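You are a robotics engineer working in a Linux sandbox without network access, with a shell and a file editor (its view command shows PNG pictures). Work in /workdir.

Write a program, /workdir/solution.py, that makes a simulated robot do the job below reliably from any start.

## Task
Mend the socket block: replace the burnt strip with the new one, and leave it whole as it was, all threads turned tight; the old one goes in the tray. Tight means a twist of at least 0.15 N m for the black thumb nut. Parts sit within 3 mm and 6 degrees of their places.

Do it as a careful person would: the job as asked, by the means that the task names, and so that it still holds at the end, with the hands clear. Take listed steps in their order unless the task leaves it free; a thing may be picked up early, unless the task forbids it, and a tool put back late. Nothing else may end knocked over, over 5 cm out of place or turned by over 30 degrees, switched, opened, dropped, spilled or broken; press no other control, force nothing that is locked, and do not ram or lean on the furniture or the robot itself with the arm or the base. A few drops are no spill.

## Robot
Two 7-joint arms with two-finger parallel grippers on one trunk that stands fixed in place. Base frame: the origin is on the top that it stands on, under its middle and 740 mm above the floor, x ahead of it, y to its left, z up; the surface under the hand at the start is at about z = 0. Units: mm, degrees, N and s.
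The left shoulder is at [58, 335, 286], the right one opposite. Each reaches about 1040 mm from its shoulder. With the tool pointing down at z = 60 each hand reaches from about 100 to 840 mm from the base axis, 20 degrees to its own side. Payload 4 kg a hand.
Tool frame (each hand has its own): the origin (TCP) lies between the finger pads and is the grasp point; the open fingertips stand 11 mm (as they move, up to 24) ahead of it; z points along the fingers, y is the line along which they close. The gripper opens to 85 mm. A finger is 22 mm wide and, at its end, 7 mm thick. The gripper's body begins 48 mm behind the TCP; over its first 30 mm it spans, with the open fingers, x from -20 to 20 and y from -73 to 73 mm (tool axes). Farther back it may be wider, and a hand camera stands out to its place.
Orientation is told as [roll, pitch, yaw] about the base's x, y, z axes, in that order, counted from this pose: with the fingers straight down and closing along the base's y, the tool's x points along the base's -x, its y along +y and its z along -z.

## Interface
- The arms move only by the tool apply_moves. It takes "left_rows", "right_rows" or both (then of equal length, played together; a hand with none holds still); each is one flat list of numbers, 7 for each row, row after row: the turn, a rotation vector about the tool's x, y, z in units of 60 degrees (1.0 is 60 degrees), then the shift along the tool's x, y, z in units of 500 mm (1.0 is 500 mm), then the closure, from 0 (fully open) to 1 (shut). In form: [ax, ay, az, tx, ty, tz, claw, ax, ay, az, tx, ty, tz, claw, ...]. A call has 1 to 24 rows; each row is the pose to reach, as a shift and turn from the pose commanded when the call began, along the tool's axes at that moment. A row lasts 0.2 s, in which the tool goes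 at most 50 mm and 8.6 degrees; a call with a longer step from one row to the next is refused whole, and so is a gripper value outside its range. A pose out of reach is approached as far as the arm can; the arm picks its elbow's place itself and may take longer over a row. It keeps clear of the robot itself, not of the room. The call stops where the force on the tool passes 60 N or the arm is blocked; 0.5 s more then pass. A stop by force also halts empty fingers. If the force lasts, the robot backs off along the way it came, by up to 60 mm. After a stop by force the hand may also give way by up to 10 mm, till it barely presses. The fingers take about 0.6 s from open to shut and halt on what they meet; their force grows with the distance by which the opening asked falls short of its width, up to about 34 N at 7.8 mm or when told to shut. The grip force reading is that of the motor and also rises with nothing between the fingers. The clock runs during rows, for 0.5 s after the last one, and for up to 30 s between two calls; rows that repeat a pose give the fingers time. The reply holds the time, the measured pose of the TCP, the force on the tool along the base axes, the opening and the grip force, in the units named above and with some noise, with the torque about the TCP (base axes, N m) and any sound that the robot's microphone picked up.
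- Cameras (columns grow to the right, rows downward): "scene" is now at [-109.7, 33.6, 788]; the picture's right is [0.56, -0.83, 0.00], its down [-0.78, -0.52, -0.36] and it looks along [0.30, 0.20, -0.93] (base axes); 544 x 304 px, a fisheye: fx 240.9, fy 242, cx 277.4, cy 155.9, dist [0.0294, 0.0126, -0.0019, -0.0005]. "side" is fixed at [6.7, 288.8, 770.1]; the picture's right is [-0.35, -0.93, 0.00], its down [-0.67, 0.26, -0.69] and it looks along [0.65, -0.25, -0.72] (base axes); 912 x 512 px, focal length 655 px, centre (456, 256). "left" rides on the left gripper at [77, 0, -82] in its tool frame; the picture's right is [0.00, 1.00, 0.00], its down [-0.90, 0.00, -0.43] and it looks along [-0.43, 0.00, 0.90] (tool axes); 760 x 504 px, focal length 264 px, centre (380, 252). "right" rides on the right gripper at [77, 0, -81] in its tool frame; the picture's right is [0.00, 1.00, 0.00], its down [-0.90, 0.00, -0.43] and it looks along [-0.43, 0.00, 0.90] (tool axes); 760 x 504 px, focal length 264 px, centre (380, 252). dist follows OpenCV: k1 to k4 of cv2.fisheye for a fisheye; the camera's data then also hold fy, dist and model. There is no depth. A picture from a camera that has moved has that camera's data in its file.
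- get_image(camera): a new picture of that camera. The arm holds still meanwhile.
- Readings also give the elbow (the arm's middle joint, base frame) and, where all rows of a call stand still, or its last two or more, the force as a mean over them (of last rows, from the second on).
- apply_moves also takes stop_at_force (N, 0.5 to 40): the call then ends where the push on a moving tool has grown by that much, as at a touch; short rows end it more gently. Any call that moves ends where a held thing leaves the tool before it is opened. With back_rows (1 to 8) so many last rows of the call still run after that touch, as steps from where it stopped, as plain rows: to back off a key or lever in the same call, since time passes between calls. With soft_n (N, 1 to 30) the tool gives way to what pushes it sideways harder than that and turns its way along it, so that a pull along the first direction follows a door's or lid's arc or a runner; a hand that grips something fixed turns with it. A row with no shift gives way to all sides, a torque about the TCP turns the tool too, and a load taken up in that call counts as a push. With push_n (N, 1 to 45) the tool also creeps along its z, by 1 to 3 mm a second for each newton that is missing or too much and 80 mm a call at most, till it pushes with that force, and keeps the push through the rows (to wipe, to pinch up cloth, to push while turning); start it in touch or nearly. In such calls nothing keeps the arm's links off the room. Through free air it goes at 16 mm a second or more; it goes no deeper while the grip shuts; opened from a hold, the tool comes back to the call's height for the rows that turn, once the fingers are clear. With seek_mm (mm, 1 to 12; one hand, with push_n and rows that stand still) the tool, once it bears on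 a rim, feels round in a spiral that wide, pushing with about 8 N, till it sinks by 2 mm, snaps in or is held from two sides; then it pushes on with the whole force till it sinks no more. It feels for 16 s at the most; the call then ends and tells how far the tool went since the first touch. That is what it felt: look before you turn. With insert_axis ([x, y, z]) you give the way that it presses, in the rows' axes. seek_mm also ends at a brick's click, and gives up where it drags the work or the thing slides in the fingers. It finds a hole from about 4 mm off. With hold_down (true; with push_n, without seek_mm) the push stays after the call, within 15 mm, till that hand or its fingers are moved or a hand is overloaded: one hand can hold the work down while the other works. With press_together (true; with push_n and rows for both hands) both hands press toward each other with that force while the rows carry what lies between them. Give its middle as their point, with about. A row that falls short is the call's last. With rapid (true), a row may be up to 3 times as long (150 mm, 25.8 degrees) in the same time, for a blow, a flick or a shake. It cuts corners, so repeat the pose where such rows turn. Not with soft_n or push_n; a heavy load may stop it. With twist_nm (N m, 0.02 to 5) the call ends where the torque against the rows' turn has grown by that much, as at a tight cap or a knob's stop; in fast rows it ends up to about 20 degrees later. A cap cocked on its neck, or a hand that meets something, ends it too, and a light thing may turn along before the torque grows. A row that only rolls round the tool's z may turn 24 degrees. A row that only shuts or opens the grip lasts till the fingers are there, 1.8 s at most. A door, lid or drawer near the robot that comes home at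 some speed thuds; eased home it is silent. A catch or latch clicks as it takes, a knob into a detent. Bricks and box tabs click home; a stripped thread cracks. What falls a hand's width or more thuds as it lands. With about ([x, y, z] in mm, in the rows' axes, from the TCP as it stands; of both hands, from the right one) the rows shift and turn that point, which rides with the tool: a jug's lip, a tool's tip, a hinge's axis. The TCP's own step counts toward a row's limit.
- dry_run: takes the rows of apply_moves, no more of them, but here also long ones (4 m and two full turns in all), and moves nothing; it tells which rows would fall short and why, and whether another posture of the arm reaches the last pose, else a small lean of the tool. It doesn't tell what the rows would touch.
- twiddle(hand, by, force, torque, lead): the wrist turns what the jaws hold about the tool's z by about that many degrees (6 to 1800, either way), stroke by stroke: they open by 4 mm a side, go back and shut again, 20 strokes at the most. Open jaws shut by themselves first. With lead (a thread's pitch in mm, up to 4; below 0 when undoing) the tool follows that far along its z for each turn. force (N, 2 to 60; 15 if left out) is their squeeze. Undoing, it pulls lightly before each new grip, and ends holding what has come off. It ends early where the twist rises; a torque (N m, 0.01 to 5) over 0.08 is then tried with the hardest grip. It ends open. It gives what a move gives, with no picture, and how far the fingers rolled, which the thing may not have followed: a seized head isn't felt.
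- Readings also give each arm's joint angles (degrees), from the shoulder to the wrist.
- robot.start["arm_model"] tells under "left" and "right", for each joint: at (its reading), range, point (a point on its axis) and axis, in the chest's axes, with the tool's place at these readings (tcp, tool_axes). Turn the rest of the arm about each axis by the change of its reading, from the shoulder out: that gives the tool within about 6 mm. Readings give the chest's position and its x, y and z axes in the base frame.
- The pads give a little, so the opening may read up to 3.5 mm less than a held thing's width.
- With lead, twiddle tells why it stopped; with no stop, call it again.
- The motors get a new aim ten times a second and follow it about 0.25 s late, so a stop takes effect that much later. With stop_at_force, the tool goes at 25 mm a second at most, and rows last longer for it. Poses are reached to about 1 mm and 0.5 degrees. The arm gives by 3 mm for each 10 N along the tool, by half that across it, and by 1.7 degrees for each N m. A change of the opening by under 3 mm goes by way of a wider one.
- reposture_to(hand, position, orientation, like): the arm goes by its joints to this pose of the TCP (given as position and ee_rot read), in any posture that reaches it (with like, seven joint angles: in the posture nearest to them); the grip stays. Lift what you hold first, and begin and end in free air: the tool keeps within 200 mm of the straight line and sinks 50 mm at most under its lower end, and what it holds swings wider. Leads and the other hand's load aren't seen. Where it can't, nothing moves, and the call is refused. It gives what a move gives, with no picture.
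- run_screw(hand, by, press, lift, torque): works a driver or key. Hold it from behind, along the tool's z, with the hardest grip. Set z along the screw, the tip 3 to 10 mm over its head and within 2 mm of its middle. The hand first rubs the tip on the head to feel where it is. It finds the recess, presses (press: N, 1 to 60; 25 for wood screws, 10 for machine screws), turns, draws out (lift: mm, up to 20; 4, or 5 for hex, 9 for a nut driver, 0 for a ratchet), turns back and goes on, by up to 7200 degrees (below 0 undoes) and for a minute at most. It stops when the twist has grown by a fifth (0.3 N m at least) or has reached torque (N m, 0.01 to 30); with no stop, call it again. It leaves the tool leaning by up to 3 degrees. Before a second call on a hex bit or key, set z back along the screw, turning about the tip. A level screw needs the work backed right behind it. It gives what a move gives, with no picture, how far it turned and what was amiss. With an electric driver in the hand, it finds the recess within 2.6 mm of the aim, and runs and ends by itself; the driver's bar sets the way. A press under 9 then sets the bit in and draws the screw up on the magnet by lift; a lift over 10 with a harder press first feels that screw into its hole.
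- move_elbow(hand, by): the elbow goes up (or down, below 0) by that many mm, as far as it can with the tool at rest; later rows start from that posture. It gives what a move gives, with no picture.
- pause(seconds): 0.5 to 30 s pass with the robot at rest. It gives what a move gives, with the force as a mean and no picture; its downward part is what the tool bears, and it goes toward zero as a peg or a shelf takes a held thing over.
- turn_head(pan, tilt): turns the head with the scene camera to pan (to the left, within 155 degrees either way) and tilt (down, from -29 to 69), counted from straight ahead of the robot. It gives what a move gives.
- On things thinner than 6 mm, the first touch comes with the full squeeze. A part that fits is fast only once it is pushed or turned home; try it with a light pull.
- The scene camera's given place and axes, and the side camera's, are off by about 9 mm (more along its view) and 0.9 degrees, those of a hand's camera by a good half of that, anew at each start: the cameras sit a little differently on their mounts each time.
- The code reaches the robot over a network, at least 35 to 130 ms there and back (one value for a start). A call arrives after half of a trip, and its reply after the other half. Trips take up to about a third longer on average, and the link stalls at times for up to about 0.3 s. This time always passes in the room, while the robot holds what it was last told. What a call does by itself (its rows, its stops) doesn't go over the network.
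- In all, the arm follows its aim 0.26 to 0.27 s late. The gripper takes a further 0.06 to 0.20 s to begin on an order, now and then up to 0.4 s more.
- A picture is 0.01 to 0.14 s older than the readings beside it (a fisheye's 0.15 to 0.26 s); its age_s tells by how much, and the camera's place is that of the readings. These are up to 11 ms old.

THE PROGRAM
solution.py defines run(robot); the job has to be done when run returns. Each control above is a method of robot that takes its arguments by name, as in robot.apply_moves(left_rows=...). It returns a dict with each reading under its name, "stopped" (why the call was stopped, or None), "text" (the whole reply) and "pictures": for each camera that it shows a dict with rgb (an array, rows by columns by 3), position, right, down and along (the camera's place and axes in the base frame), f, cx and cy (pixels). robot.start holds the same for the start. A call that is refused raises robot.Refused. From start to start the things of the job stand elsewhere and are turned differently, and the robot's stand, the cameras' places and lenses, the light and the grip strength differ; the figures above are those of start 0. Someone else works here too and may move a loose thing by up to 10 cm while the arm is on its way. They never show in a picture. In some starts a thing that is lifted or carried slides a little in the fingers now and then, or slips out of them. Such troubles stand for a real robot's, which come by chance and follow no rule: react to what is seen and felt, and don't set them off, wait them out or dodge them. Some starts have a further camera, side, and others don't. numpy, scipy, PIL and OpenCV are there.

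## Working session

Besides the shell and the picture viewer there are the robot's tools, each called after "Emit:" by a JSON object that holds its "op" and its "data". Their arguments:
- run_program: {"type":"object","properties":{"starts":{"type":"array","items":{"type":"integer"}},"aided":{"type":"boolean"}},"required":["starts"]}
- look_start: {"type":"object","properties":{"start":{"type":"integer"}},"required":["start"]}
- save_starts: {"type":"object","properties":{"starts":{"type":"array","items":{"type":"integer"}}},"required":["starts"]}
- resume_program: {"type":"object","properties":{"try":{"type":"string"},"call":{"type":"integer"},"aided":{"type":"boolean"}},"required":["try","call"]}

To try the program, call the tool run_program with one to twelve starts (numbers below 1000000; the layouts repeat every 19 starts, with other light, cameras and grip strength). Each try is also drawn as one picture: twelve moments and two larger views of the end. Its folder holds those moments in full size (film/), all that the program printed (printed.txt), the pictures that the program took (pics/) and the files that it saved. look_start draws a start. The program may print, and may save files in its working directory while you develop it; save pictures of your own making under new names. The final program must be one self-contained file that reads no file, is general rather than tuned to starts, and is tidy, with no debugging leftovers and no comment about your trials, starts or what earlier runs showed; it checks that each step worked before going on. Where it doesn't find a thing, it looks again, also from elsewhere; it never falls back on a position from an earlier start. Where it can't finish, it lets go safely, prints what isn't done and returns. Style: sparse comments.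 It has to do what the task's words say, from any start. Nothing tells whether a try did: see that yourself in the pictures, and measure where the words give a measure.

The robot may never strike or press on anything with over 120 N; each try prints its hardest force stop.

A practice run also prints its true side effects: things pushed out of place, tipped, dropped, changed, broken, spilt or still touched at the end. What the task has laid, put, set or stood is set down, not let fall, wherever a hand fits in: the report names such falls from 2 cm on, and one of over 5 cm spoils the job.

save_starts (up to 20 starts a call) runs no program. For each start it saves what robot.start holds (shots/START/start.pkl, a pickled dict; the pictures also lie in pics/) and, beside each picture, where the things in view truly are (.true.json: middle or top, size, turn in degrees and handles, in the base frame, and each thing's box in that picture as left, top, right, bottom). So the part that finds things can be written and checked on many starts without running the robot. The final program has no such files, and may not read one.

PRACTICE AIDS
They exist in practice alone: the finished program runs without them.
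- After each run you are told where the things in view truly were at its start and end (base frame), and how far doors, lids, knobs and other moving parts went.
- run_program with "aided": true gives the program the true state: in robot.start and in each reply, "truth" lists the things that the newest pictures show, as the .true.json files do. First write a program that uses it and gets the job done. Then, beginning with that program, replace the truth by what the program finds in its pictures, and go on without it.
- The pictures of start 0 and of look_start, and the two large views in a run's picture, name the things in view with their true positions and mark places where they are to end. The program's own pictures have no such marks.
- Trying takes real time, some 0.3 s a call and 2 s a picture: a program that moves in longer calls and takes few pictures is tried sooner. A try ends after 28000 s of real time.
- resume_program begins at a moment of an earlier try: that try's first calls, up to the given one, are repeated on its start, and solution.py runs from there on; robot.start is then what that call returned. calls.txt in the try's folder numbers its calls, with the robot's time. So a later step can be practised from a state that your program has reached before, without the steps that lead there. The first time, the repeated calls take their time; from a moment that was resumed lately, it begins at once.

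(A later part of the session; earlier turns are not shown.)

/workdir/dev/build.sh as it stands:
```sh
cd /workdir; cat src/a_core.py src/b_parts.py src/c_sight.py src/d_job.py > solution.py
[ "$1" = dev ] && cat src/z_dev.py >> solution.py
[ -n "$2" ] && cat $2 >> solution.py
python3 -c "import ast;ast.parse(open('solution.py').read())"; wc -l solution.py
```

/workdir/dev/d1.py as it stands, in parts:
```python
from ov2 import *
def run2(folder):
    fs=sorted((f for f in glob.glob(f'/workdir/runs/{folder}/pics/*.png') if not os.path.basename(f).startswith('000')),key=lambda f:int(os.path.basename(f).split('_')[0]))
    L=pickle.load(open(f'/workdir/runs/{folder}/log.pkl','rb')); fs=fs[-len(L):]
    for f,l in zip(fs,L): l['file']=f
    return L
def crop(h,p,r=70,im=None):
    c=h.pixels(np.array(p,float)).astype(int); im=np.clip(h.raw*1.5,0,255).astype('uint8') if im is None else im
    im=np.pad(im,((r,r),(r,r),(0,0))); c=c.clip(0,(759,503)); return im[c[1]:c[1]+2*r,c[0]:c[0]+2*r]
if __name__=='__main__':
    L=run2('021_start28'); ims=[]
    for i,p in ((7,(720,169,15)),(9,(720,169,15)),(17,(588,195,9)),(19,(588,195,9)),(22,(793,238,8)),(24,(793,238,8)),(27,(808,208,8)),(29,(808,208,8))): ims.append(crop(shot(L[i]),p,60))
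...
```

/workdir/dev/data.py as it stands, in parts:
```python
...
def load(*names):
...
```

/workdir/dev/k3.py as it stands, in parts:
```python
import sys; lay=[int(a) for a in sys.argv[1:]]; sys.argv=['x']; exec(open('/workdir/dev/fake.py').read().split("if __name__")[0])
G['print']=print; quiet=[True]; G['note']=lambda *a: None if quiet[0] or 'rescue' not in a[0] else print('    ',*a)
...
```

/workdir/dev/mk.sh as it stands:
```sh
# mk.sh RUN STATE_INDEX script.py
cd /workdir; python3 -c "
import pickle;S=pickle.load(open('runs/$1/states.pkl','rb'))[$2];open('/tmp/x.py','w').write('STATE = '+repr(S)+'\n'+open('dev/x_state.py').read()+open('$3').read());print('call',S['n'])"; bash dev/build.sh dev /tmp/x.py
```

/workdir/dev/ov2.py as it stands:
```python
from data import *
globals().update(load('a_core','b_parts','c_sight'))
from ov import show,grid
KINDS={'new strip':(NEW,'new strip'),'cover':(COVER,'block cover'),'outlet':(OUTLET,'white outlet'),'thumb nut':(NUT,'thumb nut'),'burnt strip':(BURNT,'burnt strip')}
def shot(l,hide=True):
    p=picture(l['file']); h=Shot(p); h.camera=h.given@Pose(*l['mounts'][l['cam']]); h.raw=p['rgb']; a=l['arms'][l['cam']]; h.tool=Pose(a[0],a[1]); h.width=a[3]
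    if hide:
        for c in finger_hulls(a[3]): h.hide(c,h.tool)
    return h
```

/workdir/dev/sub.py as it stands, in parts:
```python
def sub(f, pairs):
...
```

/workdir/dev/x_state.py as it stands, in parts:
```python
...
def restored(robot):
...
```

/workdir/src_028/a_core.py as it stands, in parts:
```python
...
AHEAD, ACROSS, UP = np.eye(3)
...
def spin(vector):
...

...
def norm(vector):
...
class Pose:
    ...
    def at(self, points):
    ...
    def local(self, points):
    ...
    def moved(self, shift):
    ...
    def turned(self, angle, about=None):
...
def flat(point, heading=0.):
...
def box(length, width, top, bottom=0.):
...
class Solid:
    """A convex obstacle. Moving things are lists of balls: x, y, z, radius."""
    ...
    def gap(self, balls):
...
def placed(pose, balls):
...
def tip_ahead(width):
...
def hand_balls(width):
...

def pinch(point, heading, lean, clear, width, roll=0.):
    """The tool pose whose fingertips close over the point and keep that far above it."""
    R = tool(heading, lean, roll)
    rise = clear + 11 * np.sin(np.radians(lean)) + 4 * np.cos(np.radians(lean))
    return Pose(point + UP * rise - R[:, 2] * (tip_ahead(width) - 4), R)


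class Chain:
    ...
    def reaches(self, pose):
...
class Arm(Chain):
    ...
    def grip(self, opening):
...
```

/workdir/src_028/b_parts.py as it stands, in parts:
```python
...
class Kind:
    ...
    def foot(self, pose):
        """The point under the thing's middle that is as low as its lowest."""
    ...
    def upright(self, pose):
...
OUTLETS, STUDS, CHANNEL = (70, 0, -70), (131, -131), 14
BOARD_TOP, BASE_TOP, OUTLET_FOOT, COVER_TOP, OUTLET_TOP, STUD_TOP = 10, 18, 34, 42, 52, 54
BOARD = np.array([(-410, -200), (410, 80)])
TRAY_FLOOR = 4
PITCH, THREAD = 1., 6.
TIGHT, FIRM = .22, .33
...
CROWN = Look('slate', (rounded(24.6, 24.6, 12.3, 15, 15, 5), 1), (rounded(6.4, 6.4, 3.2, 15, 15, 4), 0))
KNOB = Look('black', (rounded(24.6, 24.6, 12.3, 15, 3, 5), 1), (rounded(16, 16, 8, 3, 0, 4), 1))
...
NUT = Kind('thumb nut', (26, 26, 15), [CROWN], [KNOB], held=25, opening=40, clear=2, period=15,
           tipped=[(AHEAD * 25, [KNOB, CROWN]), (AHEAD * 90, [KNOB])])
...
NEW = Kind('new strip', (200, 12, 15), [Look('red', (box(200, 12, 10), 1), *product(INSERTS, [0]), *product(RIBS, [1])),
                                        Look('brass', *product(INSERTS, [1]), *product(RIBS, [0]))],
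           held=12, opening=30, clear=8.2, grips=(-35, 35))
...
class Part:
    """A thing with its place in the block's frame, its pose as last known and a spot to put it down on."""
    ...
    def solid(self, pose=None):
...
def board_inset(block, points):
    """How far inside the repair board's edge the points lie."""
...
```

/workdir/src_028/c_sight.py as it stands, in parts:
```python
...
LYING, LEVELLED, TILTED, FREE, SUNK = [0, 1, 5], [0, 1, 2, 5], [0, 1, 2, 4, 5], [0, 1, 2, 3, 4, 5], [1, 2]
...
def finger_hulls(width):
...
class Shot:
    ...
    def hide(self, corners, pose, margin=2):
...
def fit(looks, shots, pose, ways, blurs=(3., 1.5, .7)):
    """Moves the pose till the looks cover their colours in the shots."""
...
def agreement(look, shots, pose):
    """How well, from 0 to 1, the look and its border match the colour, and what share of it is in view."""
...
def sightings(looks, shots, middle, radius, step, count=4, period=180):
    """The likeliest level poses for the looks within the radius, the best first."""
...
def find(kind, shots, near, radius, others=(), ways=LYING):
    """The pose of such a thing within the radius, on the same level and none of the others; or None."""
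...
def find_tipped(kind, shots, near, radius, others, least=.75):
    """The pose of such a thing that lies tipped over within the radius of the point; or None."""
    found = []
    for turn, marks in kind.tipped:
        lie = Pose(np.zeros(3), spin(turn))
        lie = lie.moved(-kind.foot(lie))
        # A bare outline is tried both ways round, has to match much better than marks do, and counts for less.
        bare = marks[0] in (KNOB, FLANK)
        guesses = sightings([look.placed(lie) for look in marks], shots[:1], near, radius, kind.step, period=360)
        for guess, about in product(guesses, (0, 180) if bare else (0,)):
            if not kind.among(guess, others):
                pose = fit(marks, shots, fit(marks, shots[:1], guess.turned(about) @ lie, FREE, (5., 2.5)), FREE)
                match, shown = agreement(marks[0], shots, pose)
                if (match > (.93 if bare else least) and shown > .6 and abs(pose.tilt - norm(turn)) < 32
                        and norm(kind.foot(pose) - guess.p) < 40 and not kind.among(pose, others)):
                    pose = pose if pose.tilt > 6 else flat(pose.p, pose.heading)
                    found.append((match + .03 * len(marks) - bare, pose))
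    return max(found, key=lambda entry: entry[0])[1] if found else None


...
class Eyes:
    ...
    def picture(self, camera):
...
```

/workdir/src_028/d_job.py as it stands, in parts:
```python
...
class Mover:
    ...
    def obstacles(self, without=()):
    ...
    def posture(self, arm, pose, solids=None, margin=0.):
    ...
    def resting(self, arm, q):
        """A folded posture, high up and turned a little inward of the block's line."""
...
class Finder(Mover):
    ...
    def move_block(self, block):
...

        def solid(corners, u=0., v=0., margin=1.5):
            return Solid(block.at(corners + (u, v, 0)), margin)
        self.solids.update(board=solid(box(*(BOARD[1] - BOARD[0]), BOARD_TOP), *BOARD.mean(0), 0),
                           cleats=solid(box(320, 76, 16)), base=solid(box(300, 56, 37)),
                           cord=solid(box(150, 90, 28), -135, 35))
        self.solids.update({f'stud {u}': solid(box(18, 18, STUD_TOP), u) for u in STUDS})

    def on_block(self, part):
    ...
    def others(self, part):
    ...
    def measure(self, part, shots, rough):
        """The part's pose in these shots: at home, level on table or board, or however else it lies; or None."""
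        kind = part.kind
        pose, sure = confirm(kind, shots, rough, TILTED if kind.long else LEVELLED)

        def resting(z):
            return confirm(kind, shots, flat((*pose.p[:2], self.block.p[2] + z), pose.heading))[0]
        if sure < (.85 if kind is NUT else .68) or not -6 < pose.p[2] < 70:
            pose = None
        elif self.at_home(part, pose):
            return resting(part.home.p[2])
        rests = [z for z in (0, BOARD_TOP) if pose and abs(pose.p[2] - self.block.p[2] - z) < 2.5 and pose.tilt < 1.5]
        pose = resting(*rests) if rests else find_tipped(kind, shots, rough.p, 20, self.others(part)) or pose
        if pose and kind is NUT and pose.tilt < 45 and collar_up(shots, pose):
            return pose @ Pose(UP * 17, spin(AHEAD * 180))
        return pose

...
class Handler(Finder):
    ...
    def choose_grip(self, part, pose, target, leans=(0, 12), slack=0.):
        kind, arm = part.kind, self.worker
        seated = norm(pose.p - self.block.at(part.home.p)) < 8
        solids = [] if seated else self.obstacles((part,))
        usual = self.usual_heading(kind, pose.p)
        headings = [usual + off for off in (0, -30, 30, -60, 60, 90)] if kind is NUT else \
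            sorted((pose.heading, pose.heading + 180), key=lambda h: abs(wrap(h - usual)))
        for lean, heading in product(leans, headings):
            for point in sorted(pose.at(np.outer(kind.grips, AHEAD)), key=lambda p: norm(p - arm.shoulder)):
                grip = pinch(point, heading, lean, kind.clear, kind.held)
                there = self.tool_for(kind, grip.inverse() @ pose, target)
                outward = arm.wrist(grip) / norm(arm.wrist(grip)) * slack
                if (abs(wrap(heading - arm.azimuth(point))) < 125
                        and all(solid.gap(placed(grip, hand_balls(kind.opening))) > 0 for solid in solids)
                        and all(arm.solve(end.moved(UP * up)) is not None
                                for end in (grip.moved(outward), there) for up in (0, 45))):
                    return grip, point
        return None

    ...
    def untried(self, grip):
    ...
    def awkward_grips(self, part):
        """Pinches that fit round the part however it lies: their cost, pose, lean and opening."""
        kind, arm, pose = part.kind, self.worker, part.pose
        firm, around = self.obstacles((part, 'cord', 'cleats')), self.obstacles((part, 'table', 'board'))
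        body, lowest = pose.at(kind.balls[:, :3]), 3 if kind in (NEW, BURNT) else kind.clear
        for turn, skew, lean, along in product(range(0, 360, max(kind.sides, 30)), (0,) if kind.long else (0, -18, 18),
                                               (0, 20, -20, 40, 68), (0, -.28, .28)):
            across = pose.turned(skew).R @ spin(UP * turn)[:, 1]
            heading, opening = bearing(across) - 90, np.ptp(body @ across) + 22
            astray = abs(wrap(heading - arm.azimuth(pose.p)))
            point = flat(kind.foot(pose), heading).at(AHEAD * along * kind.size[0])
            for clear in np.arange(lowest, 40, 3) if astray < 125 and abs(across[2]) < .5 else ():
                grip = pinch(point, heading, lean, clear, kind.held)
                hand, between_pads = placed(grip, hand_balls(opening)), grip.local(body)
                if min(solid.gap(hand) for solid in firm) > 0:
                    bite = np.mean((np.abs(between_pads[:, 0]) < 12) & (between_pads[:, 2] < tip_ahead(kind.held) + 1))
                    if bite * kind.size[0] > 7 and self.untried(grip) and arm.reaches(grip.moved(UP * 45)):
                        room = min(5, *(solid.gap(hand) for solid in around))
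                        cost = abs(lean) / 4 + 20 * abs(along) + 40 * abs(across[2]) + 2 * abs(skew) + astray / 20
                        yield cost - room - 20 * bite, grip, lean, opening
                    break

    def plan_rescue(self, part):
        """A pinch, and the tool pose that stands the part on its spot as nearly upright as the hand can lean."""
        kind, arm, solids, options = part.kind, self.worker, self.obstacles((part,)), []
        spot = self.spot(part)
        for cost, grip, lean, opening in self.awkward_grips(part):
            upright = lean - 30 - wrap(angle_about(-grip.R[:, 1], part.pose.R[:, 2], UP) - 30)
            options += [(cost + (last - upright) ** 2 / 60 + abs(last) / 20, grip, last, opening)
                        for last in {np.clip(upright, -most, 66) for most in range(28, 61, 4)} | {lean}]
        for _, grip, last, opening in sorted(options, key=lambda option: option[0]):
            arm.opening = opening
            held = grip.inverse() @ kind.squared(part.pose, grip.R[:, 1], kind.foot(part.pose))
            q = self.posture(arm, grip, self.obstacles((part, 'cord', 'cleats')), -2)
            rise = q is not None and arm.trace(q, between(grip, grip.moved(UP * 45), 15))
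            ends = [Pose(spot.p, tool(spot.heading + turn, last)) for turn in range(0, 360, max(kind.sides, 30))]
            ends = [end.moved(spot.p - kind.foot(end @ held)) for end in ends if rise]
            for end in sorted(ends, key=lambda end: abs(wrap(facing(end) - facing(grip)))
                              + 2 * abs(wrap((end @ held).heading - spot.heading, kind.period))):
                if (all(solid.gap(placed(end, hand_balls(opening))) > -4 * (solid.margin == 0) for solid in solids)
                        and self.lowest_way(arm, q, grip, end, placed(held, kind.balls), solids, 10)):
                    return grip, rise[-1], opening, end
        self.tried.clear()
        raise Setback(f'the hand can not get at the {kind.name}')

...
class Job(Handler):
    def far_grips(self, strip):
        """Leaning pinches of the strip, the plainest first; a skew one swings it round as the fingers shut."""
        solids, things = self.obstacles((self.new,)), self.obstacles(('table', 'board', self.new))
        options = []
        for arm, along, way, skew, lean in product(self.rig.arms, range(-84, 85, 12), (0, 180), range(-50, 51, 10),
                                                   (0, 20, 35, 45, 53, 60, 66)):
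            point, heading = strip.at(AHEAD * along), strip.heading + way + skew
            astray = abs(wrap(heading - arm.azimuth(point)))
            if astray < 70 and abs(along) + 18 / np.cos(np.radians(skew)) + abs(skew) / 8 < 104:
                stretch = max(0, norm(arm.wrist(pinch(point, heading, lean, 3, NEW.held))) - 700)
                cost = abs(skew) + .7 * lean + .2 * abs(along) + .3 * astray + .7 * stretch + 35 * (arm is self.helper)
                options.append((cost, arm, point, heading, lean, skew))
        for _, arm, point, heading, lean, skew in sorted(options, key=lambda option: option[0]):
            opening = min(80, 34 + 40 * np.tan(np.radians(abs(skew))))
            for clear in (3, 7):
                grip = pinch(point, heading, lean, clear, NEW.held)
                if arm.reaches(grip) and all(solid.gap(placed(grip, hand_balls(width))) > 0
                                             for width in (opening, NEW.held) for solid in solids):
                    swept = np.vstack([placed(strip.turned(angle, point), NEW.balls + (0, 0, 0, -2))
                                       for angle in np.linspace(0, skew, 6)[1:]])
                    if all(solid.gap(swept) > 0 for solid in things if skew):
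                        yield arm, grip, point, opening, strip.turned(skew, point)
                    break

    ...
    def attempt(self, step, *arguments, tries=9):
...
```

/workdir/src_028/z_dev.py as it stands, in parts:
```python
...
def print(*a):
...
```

View /workdir/pics/m.png

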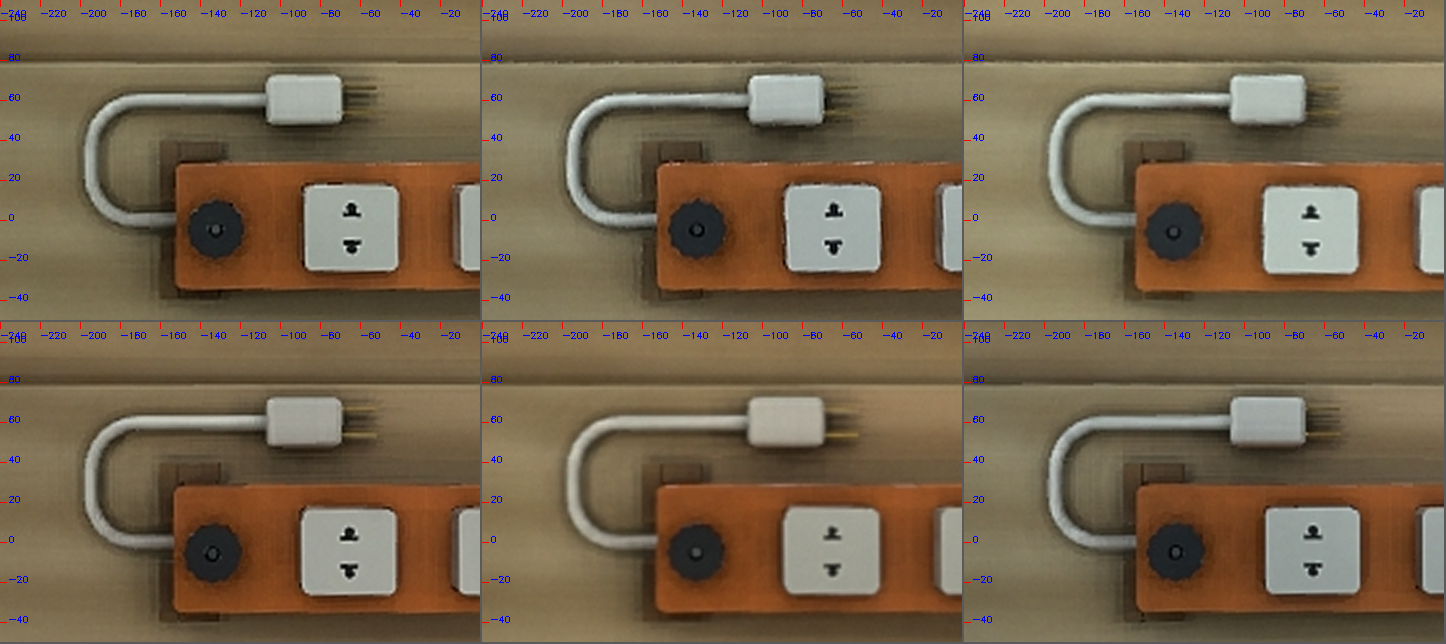

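```bash
cd /workdir; cat dev/sub.py; cat > /tmp/e.py <<'E'
import sys; sys.path.insert(0,'/workdir/dev')
from sub import sub
sub('d_job.py' if 0 else '/workdir/src/d_job.py',[
("""        def solid(corners, u=0., v=0., margin=1.5):
            return Solid(block.at(corners + (u, v, 0)), margin)
        self.solids.update(board=solid(box(*(BOARD[1] - BOARD[0]), BOARD_TOP), *BOARD.mean(0), 0),
                           cleats=solid(box(320, 76, 16)), base=solid(box(300, 56, 37)),
                           cord=solid(box(150, 90, 28), -135, 35))
        self.solids.update({f'stud {u}': solid(box(18, 18, STUD_TOP), u) for u in STUDS})
""","""        self.solids['board'] = Solid(block.at(box(*(BOARD[1] - BOARD[0]), BOARD_TOP) + (*BOARD.mean(0), 0)), 0)
        self.solids.update({name: Solid(block.at(box(*size) + (u, v, 0))) for name, (size, u, v) in FIXTURES.items()})
"""),
("""        rests = [z for z in (0, BOARD_TOP) if pose and abs(pose.p[2] - self.block.p[2] - z) < 2.5 and pose.tilt < 1.5]
        pose = resting(*rests) if rests else find_tipped(kind, shots, rough.p, 20, self.others(part)) or pose
""","""        floor = BOARD_TOP * (board_inset(self.block, (pose or rough).p) > 0)
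        if pose and abs(pose.p[2] - self.block.p[2] - floor) < 2.5 and pose.tilt < 1.5:
            pose = resting(floor)
        else:
            pose = find_tipped(kind, shots, rough.p, 20, self.others(part)) or pose
"""),
("""                        and all(solid.gap(placed(grip, hand_balls(kind.opening))) > 0 for solid in solids)
""","""                        and room_to_shut(grip, kind.opening, kind.held, solids) > 0
"""),
("""        firm, around = self.obstacles((part, 'cord', 'cleats')), self.obstacles((part, 'table', 'board'))
""","""        solids, things = self.obstacles((part,)), self.obstacles((part, 'table', 'board'))
"""),
("""                hand, between_pads = placed(grip, hand_balls(opening)), grip.local(body)
                if min(solid.gap(hand) for solid in firm) > 0:
                    bite = np.mean((np.abs(between_pads[:, 0]) < 12) & (between_pads[:, 2] < tip_ahead(kind.held) + 1))
                    if bite * kind.size[0] > 7 and self.untried(grip) and arm.reaches(grip.moved(UP * 45)):
                        room = min(5, *(solid.gap(hand) for solid in around))
""","""                if room_to_shut(grip, opening, kind.held, solids) > 0:
                    x, _, z = grip.local(body).T
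                    bite = np.mean((np.abs(x) < 12) & (z < tip_ahead(kind.held) + 1))
                    if bite * kind.size[0] > 7 and self.untried(grip) and arm.reaches(grip.moved(UP * 45)):
                        room = min(5, room_to_shut(grip, opening, kind.held, things))
"""),
("""self.posture(arm, grip, self.obstacles((part, 'cord', 'cleats')), -2)""","""self.posture(arm, grip, solids, -2)"""),
("""                if arm.reaches(grip) and all(solid.gap(placed(grip, hand_balls(width))) > 0
                                             for width in (opening, NEW.held) for solid in solids):
""","""                if arm.reaches(grip) and room_to_shut(grip, opening, NEW.held, solids) > 0:
"""),
])
sub('/workdir/src/a_core.py',[
("""def pinch(point,""","""def room_to_shut(pose, opening, width, solids):
    \"\"\"The least gap between the solids and a hand that shuts from the opening to the width.\"\"\"
    balls = placed(pose, np.vstack([hand_balls(w) for w in np.linspace(opening, width, 3)]))
    return min((solid.gap(balls) for solid in solids), default=np.inf)


def pinch(point,"""),
])
sub('/workdir/src/b_parts.py',[
("""TRAY_FLOOR = 4
""","""FIXTURES = {'base': ((300, 56, 37), 0, 0), 'plug': ((38, 26, 28), -88, 60), 'prongs': ((20, 16, 22), -61, 60),
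            'cord': ((90, 7, 17), -152, 60), 'cord bend': ((20, 60, 17), -189, 30), 'cord end': ((40, 7, 20), -170, 0),
            **{f'stud {u}': ((18, 18, STUD_TOP), u, 0) for u in STUDS},
            **{f'cleat {u}': ((32, 76, 16), u, 0) for u in (-144, 144)}}
TRAY_FLOOR = 4
"""),
])
E
python3 /tmp/e.py; grep -n "'cord'\|'cleats'\|'base'" src/*.py dev/*.py | cut -c1-160; cat dev/k5.py; cat dev/allfake.sh
```

```text
def sub(f, pairs):
    s=open(f).read()
    for a,b in pairs:
        assert s.count(a)==1,(s.count(a),a)
        s=s.replace(a,b)
    open(f,'w').write(s)
src/b_parts.py:60:FIXTURES = {'base': ((300, 56, 37), 0, 0), 'plug': ((38, 26, 28), -88, 60), 'prongs': ((20, 16, 22), -61, 60),
src/b_parts.py:61:            'cord': ((90, 7, 17), -152, 60), 'cord bend': ((20, 60, 17), -189, 30), 'cord end': ((40, 7, 20), -170, 0),
dev/col.py:10:        if not l['tag'].startswith(('base','tray','locate cover')) and i not in (0,1): continue
dev/d_job_truth.py:178:        shot = self.view(self.block.at((0, 0, BASE_TOP)), 240, self.block.heading, (17, 35, 0), tag='base')
dev/d_job_truth.py:180:        note('base', self.block.p, self.block.heading)
dev/t2.py:12:        if want=='base':
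from fake import *
r=sys.argv[1]; S=pickle.load(open(f'/workdir/runs/{r}/states.pkl','rb'))[9]; L=pickle.load(open(f'/workdir/runs/{r}/log.pkl','rb'))
f=Fake(int(r.split('start')[1])%19); stub(f); G['print']=print; G['note']=lambda *a:None
f.start.update(S['start']); f.C={k:Chain(f.start,k) for k in f.C}
P=lambda p: p and Pose(p[0],np.array(p[1]))
job=Job(f); job.block=B=P(S['block']); job.share_work(); job.move_block(B); job.solids['leaflet']=Solid(P(S['leaflet']).at(LEAFLET.corners),8)
for part,(pose,spot,steady) in zip(job.parts,S['parts']): part.pose,part.spot,part.steady=P(pose),P(spot),steady
l=[l for l in L if l['n']<S['n']][-1]; arm=job.worker; a=l['arms']['left']
for z in (77.4,123):
    here=Pose((237,561,z),a[1]); q=arm.trace(a[2],between(Pose(a[0],a[1]),here,10))[-1]; f.q['left']=q; job.rig.call('pause',seconds=1); arm.aim=arm.pose; arm.opening=85.; arm.width=85
    print('q',q,'helper',job.helper.q)
    _d=job.detour
    def detour(arm,pose,goal,solids):
        print(' goal',goal,pose.p, 'gap %.0f %.0f'%(job.gap(arm,arm.q,solids),job.gap(arm,goal,solids)))
        for name,end in (('firsts',(arm.aim,arm.q)),('lasts',(pose,goal))): print(' ',name,[(p.p.round(),round(job.gap(arm,q,solids))) for p,q in job.exits(arm,*end,solids)])
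        print('  folded',job.resting(arm,goal),job.gap(arm,job.resting(arm,goal),solids))
        for k in range(8):
            t=time.time()
            try: r=_d(arm,pose,goal,solids); print('   ',len(r[1]),'%.1fs'%(time.time()-t),[arm.forward(q)[0].p.round() for q in r[1]])
            except Setback: print('    fail %.1fs'%(time.time()-t))
        return r
    job.detour=detour
    try: job.look_at(TRAY,job.tray.pose); print('ok')
    except Setback as e: print(e)
    job.detour=_d
cd /workdir
(python3 dev/fake.py 0 1 2 3 4 5 6 7 8 9 > /tmp/f1.txt 2>&1 & python3 dev/fake.py 10 11 12 13 14 15 16 17 18 > /tmp/f2.txt 2>&1; wait); cat /tmp/f1.txt /tmp/f2.txt | sed -E 's/np.float64//g; s/([0-9]\.[0-9])[0-9]+/\1/g; s/  */ /g' | cut -c1-150 | uniq | grep -v "^ fetch" | paste -sd" " | sed "s/ \([0-9]* -----\)/\n\1/g" | sed "s/The socket block is mended and the burnt strip is in the tray./ok/"
```

```bash
cd /workdir/dev; cat k3.py | head -30; cat > m1.py <<'E'
from d1 import *
import types
G=load('a_core','b_parts','c_sight','d_job'); globals().update(G)
def shot(l):
    p=picture(l['file']); h=G['Shot'](p); h.camera=h.given@Pose(*l['mounts'][l['cam']]); a=l['arms'][l['cam']]
    for c in finger_hulls(a[3]): h.hide(c,Pose(a[0],a[1]))
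    return h
L=run2('028_start116')
for pair in ((17,18),(21,22),(25,26),(29,30)):
    l=L[pair[0]]; j=Job.__new__(Job); j.block=flat(*l['block']); part=Part(NUT,-131,0,42); j.parts=[part]
    shots=[shot(L[i]) for i in pair]; t=min((t for t in l['truth'] if 'thumb' in t['name']),key=lambda t:norm(np.array(t['centre'])-(309,440,22)))
    guess=flat((309,440,10)); rough=find(NUT,shots[:1],guess,60,[],LEVELLED) or find_tipped(NUT,shots[:1],guess.p,60,[],.6)
    p=j.measure(part,shots,NUT.upright(rough)); print(pair,L[pair[0]]['tag'],'tilt',p.tilt,'true',t.get('tilt'),'err',p.at(UP*7.5)-t['centre'],'axis',j.block.R.T@p.R[:,2])
E
python3 m1.py
```

```text
import sys; lay=[int(a) for a in sys.argv[1:]]; sys.argv=['x']; exec(open('/workdir/dev/fake.py').read().split("if __name__")[0])
G['print']=print; quiet=[True]; G['note']=lambda *a: None if quiet[0] or 'rescue' not in a[0] else print('    ',*a)
for n in lay:
    f=Fake(n); stub(f); j=Job(f); quiet[0]=True; steps=j.steps(); print('LAYOUT',n)
    for k,st in enumerate(steps):
        if k in (11,16):
            quiet[0]=False
            if k==11: cases=[(j.outlets[0],(69,20,22),AHEAD*-36,0),(j.outlets[2],(-89,75,0),AHEAD*-38,0),(j.outlets[2],(-68,125,0),AHEAD*180,8),(j.outlets[0],(70,130,0),AHEAD*180,40),(j.outlets[1],(0,110,0),AHEAD*106,0),(j.outlets[1],(0,55,10),AHEAD*180,0),(j.outlets[1],(0,55,10),AHEAD*0,0)]
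            else: cases=[(j.nuts[0],(131,95,0),AHEAD*90,0),(j.nuts[0],(131,105,0),AHEAD*90,180),(j.nuts[0],(152,138,0),AHEAD*180,0),(j.nuts[1],(-131,130,0),AHEAD*180,0),(j.nuts[1],(-131,110,0),AHEAD*90,90),(j.nuts[1],(-131,78,10),AHEAD*0,0),(j.nuts[0],(131,50,10),AHEAD*180,0)]
            for part,at,turn,h in cases:
                old=part.pose,part.spot; lie=Pose(np.zeros(3),spin(turn)); lie=lie.moved(-part.kind.foot(lie)); part.pose=j.block@flat(at,h)@lie; part.spot=None
                with suppress(Setback): j.spot(part,70 if part.pose.tilt>60 else 24,620)
                t=time.time(); print(' ',part.kind.name,at,turn,h,end='')
                try: j.plan_rescue(part)
                except Setback as e: print('  ',e)
                if time.time()-t>8: print('     slow %.0f'%(time.time()-t))
                part.pose,part.spot=old
            quiet[0]=True
            if k==16: break
        j.attempt(*st[1:])
(17, 18) view look_at study locate remove tilt 31.591271475586797 true 41 err [ 1.21 -0.84 -0.2 ] axis [-0.02  0.52  0.85]
(21, 22) view look_at study locate remove tilt 32.65014696926826 true 40 err [ 0.61 -0.76 -0.43] axis [-0.02  0.54  0.84]
(25, 26) view look_at study locate remove tilt 101.80075120082113 true 90 err [ 2.95 -1.4   2.52] axis [-0.02  0.98 -0.2 ]
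(29, 30) view look_at study locate remove tilt 6.189486867423897 true 90 err [ 0.75  0.   -3.04] axis [-0.03  0.1   0.99]
```

```bash
cd /workdir/dev; cat >> m1.py <<'E'
    for turn,marks in NUT.tipped:
        lie=Pose(np.zeros(3),spin(turn)); lie=lie.moved(-NUT.foot(lie))
        for guess in sightings([look.placed(lie) for look in marks], shots[:1], NUT.upright(rough).p, 20, NUT.step, period=360):
          for about in (0,180):
            pose = fit(marks, shots, fit(marks, shots[:1], guess.turned(about) @ lie, FREE, (5., 2.5)), FREE)
            print('    ',turn,about,'tilt %.0f'%pose.tilt,'knob %.3f crown %.3f'%(agreement(KNOB,shots,pose)[0],agreement(CROWN,shots,pose)[0]))
E
python3 m1.py; ls *.py | tr '\n' ' '; grep -l "find_tipped" *.py
```

```text
(17, 18) view look_at study locate remove tilt 31.591271475586797 true 41 err [ 1.21 -0.84 -0.2 ] axis [-0.02  0.52  0.85]
     [25.  0.  0.] 0 tilt 32 knob 0.948 crown 0.911
     [25.  0.  0.] 180 tilt 31 knob 0.947 crown 0.909
     [90.  0.  0.] 0 tilt 50 knob 0.881 crown 0.705
     [90.  0.  0.] 180 tilt 130 knob 0.881 crown 0.832
     [90.  0.  0.] 0 tilt 51 knob 0.935 crown 0.730
     [90.  0.  0.] 180 tilt 129 knob 0.933 crown 0.765
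(21, 22) view look_at study locate remove tilt 32.65014696926826 true 40 err [ 0.61 -0.76 -0.43] axis [-0.02  0.54  0.84]
     [25.  0.  0.] 0 tilt 33 knob 0.947 crown 0.924
     [25.  0.  0.] 180 tilt 32 knob 0.946 crown 0.923
     [90.  0.  0.] 0 tilt 46 knob 0.866 crown 0.705
     [90.  0.  0.] 180 tilt 135 knob 0.922 crown 0.806
     [90.  0.  0.] 0 tilt 50 knob 0.919 crown 0.726
     [90.  0.  0.] 180 tilt 131 knob 0.919 crown 0.761
(25, 26) view look_at study locate remove tilt 101.80075120082113 true 90 err [ 2.95 -1.4   2.52] axis [-0.02  0.98 -0.2 ]
     [25.  0.  0.] 0 tilt 15 knob 0.930 crown 0.790
     [25.  0.  0.] 180 tilt 29 knob 0.922 crown 0.781
     [25.  0.  0.] 0 tilt 23 knob 0.924 crown 0.784
     [25.  0.  0.] 180 tilt 6 knob 0.930 crown 0.785
     [90.  0.  0.] 0 tilt 93 knob 0.944 crown 0.419
     [90.  0.  0.] 180 tilt 85 knob 0.944 crown 0.748
     [90.  0.  0.] 0 tilt 102 knob 0.962 crown 0.834
     [90.  0.  0.] 180 tilt 79 knob 0.958 crown 0.446
(29, 30) view look_at study locate remove tilt 6.189486867423897 true 90 err [ 0.75  0.   -3.04] axis [-0.03  0.1   0.99]
     [25.  0.  0.] 0 tilt 6 knob 0.932 crown 0.801
     [25.  0.  0.] 180 tilt 25 knob 0.925 crown 0.784
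     [25.  0.  0.] 0 tilt 27 knob 0.924 crown 0.784
     [25.  0.  0.] 180 tilt 7 knob 0.932 crown 0.801
     [90.  0.  0.] 0 tilt 80 knob 0.960 crown 0.427
     [90.  0.  0.] 180 tilt 87 knob 0.945 crown 0.755
     [90.  0.  0.] 0 tilt 87 knob 0.945 crown 0.755
     [90.  0.  0.] 180 tilt 79 knob 0.959 crown 0.438
c1.py c2.py cal0.py col.py d1.py d5.py d6.py d7.py d8.py d9.py d_job_truth.py data.py e1.py e10.py e11.py e2.py e3.py e4.py e5.py e6.py e7.py e8.py e9.py fake.py k1.py k2.py k3.py k4.py k5.py k6.py kin.py lib0.py lib1.py m1.py model.py mont.py o2.py ortho.py ov.py ov2.py st1.py stress.py sub.py t1.py t2.py t3.py t4.py t5.py t6.py t_core.py tr.py u1.py u2.py u3.py u4.py u5.py x_cov.py x_model.py x_nut.py x_slip.py x_slip0.py x_stat.py x_state.py fake.py
m1.py
```

```bash
cd /workdir/dev; ls -t *.py | head -14 | tr '\n' ' '; for f in d9.py d8.py d7.py; do echo "== $f"; head -22 $f | cut -c1-220; done
```

```text
m1.py stress.py fake.py d9.py k6.py k5.py st1.py k3.py k4.py x_slip.py d8.py d6.py d7.py d5.py == d9.py
from d1 import *
import time
L=run2('027_start78')
ims=[]
for idx,g,ways in (((35,),flat((598,476,18),62),TILTED),((36,37),flat((600,478,4),62),TILTED),((38,),flat((598,476,10),62),LYING),((43,),flat((503,421,10),45),LYING)):
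    sh=[shot(L[i]) for i in idx]; t=[t for t in L[idx[0]]['truth'] if 'new' in t['name']][0]; t0=time.time()
    for u in OUTLETS:
        p=fit(NEW.marks,sh,g@Pose(AHEAD*u),ways); print('   ',u,p.p.round(),'%.1f'%p.tilt,'%.2f %.2f'%agreement(NEW.marks[0],sh,p),round(explained(NEW.marks[0],sh,p)))
    p,s=confirm(NEW,sh,g,ways); print(idx,p.p.round(),s,t['centre'],time.time()-t0)
    ims.append(cv2.resize(np.clip(sh[0].raw*1.5,0,255).astype('uint8'),(570,378)))
grid(ims,2,1)
== d8.py
import sys,os
from d1 import *
G={}; exec(''.join(open(f'/workdir/src/{f}.py').read() for f in ('a_core','b_parts','c_sight','d_job')),G)
L=run2('025_start28')
class F(G['Finder']):
    def __init__(s,l):
        s.block=G['flat'](*l['block']); s.nut=G['Part'](G['NUT'],131,0,42); s.parts=[s.nut]
def sh(l):
    h=shot(l); return h
for idx,p in (((4,5),(531,164,6)),((4,5),(527,160,10)),((66,67),(799,132,10)),((69,70),(799,132,0)),((53,54),(787,126,10)),((56,57),(787,126,10)),((8,9),(278,-47,30)),((46,47),(787,147,10)),((59,60),(673,-40,10)),((39,40
    f=F(L[idx[0]]); r=f.measure(f.nut,[sh(L[i]) for i in idx],G['flat'](p))
    print(idx, r and (r.at(UP*7.5).round(1), round(r.tilt)))
== d7.py
from d1 import *
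import sys
for r in sorted(glob.glob('/workdir/runs/019*')+glob.glob('/workdir/runs/018*')):
    try: L=run2(os.path.basename(r))
    except Exception as e: continue
    out=[]
    for i,l in enumerate(L):
        if not any(w in l['tag'] for w in ('remove ','fit_nut')) or 'look_at' not in l['tag']: continue
        h=shot(l); ts=[t for t in l['truth'] if 'nut' in t['name']]
        if not ts: continue
        t=min(ts,key=lambda t:norm(h.pixels(np.array(t['centre']))-(380,330)))
        if norm(h.camera.p-t['centre'])>200: continue
        pose,sure=confirm(NUT,[h],flat([*t['centre'][:2],t['foot_top_z'][0]]))
        out.append('%d:%.2f/%.2f'%(t['foot_top_z'][0],sure,agreement(KNOB,[h],pose)[0]))
    print(os.path.basename(r),*out)
```

```bash
cd /workdir/dev; python3 d8.py > /tmp/before.txt; cat > /tmp/e.py <<'E'
import sys; sys.path.insert(0,'/workdir/dev')
from sub import sub
sub('/workdir/src/c_sight.py',[
("""                    pose = pose if pose.tilt > 6 else flat(pose.p, pose.heading)
                    found.append((match + .03 * len(marks) - bare, pose))
""","""                    support = sum(agreement(look, shots, pose)[0] > .85 for look in marks[1:])
                    found.append((match + .03 * support - bare, pose if pose.tilt > 6 else flat(pose.p, pose.heading)))
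""")])
E
python3 /tmp/e.py; python3 d8.py > /tmp/after.txt; paste /tmp/before.txt /tmp/after.txt; python3 m1.py | grep "^("
```

```text
(4, 5) (array([529.6, 163.8,  14.6]), 93)	(4, 5) (array([529.6, 163.8,  14.6]), 93)
(4, 5) (array([529.6, 163.8,  14.6]), 93)	(4, 5) (array([529.6, 163.8,  14.6]), 93)
(66, 67) (array([799.8, 131.3,  23.9]), 91)	(66, 67) (array([799.8, 131.3,  23.9]), 91)
(69, 70) (array([799.6, 131.1,  22.7]), 94)	(69, 70) (array([799.6, 131.1,  22.7]), 94)
(53, 54) (array([787.8, 126. ,  16.8]), 174)	(53, 54) (array([787.8, 126. ,  16.8]), 174)
(56, 57) (array([787.6, 126.3,  17.1]), 180)	(56, 57) (array([787.6, 126.3,  17.1]), 180)
(8, 9) None	(8, 9) None
(46, 47) (array([787.7, 147.8,  17.5]), 0)	(46, 47) (array([787.7, 147.8,  17.5]), 0)
(59, 60) (array([674. , -40.1,  17.5]), 0)	(59, 60) (array([674. , -40.1,  17.5]), 0)
(39, 40) None	(39, 40) None
(36, 37) None	(36, 37) None
(17, 18) view look_at study locate remove tilt 31.591271475586797 true 41 err [ 1.21 -0.84 -0.2 ] axis [-0.02  0.52  0.85]
(21, 22) view look_at study locate remove tilt 32.65014696926826 true 40 err [ 0.61 -0.76 -0.43] axis [-0.02  0.54  0.84]
(25, 26) view look_at study locate remove tilt 101.80075120082113 true 90 err [ 2.95 -1.4   2.52] axis [-0.02  0.98 -0.2 ]
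(29, 30) view look_at study locate remove tilt 80.02138860867166 true 90 err [2.5  0.3  4.84] axis [ 0.01 -0.98  0.17]
```

```bash
cd /workdir; cat dev/x_state.py; sed -n 165,172p runs/028_start116/calls.txt | cut -c1-150; cat > dev/x_116.py <<'E'
def run(robot):
    job = restored(robot); nut = job.nuts[1]; nut.pose = flat((322, 436, 10)); nut.steady = False
    try: job.attempt(job.remove, nut)
    except Stuck: print('STUCK')
E
bash dev/mk.sh 028_start116 4 dev/x_116.py
```

```text
class Resumed:
    def __init__(s, r):
        s.r = r; s.Refused = r.Refused
        s.start = {**r.pause(seconds=.5), **STATE['start'], 'pictures': {c: r.get_image(camera=c)['pictures'][c] for c in ('left', 'right')}}
    def __getattr__(s, n): return getattr(s.r, n)
def restored(robot):
    P = lambda p: p and Pose(p[0], np.array(p[1]))
    job = Job(Resumed(robot)); job.block = B = P(STATE['block'])
    job.worker, job.helper = sorted(job.rig.arms, key=lambda a: a.side != STATE['worker']); job.share_work(); job.move_block(B)
    job.eyes.leaflet = L = P(STATE['leaflet']); job.solids['leaflet'] = Solid(L.at(LEAFLET.corners), 8)
    job.eyes.mounts = {a: P(STATE['mounts'][a.side]) for a in job.rig.arms}; job.rig.snaps = STATE['snaps']
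    for part, (pose, spot, steady) in zip(job.parts, STATE['parts']): part.pose, part.spot, part.steady = P(pose), P(spot), steady
    def bare(points): l = B.local(points); return (l[..., 1] < 330) & (l[..., 1] > -240) & ~((np.abs(l[..., 0] + 135) < 80) & (np.abs(l[..., 1] - 35) < 48)) & ~((np.abs(l[..., 0]) < 162) & (np.abs(l[..., 1]) < 40))
    job.bare = bare
    return job
def truth_near(job, part):
    c = [t for t in DEV['truth'] if NAMES[part.kind.name] in t['name'] and 'centre' in t]
    return min(c, key=lambda t: norm(part.pose.p - t['centre']), default=None)
def tell(job, t): return t and 'at %s yaw %.0f tilt %d' % (job.block.local(t['centre']).round(), wrap(t['yaw'] - job.block.heading), t['tilt'])
def drop(job, part, u, v, z, turn=0):
    """Takes the part and lets it fall from that place (bottom height z)."""
    arm = job.worker; target = job.block @ flat((u, v, z), turn)
    job.take(part, target); end = job.tool_for(part.kind, job.held, target)
    top = max(end.p[2], arm.pose.p[2] + 66 - part.pose.p[2])
    arm.go(arm.corrected(Pose((*arm.pose.p[:2], top), arm.pose.R)), 15); arm.go(Pose((*end.p[:2], top), end.R), 25); arm.go(arm.corrected(end), 5, stop_at_force=3)
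    arm.opening = part.kind.held + 8; arm.play([arm.aim] * 3)
165 315.5 s apply_moves
166 316.5 s apply_moves
167 317.7 s apply_moves
168 318.9 s apply_moves
169 320.1 s apply_moves
170 321.6 s apply_moves
171 322.7 s pause
172 322.8 s get_image
call 104
1971 solution.py
```

Emit:
{"op": "resume_program", "data": {"try": "028_start116", "call": 168, "aided": true}}

```text
start 116: the program ran to its end; ended at 366 s after 43 calls; force stops 0; side effects: none; picture: runs/029_start116/film.png
truly, at the start (base frame, mm): new strip middle [663.0, 572.0, 18.0], turned 67.0 degrees; orange block cover middle [449.0, 477.0, 30.0], turned -135.0 degrees; white outlet middle [499.0, 527.0, 43.0], turned -135.0 degrees; white outlet middle [449.0, 477.0, 43.0], turned -135.0 degrees; white outlet middle [400.0, 428.0, 43.0], turned -135.0 degrees; black thumb nut middle [542.0, 570.0, 49.0], turned -135.0 degrees; black thumb nut middle [356.0, 385.0, 49.0], turned -135.0 degrees; tray top [347.0, 180.0, 14.0], turned 45.0 degrees; grey socket block base middle [416.0, 475.0, 32.0], turned -135.0 degrees; plywood repair board middle [492.0, 435.0, 8.0], turned -135.0 degrees; tray middle [347.0, 180.0, 21.0], turned -135.0 degrees; socket block leaflet middle [720.0, 252.0, 133.0], turned -140.0 degrees
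truly, at the end (base frame, mm): new strip middle [663.0, 572.0, 18.0], turned 67.0 degrees; orange block cover middle [450.0, 476.0, 30.0], turned -135.0 degrees; white outlet middle [499.0, 526.0, 43.0], turned -135.0 degrees; white outlet middle [449.0, 477.0, 43.0], turned -135.0 degrees; white outlet middle [400.0, 427.0, 43.0], turned -135.0 degrees; black thumb nut middle [458.0, 653.0, 8.0], turned -36.0 degrees; black thumb nut middle [244.0, 549.0, 8.0], turned -46.0 degrees; tray top [347.0, 179.0, 14.0], turned 45.0 degrees; grey socket block base middle [416.0, 474.0, 32.0], turned -135.0 degrees; plywood repair board middle [492.0, 434.0, 8.0], turned -135.0 degrees; tray middle [347.0, 179.0, 21.0], turned -135.0 degrees
354 Setback: the thumb nut lay awkwardly.
```

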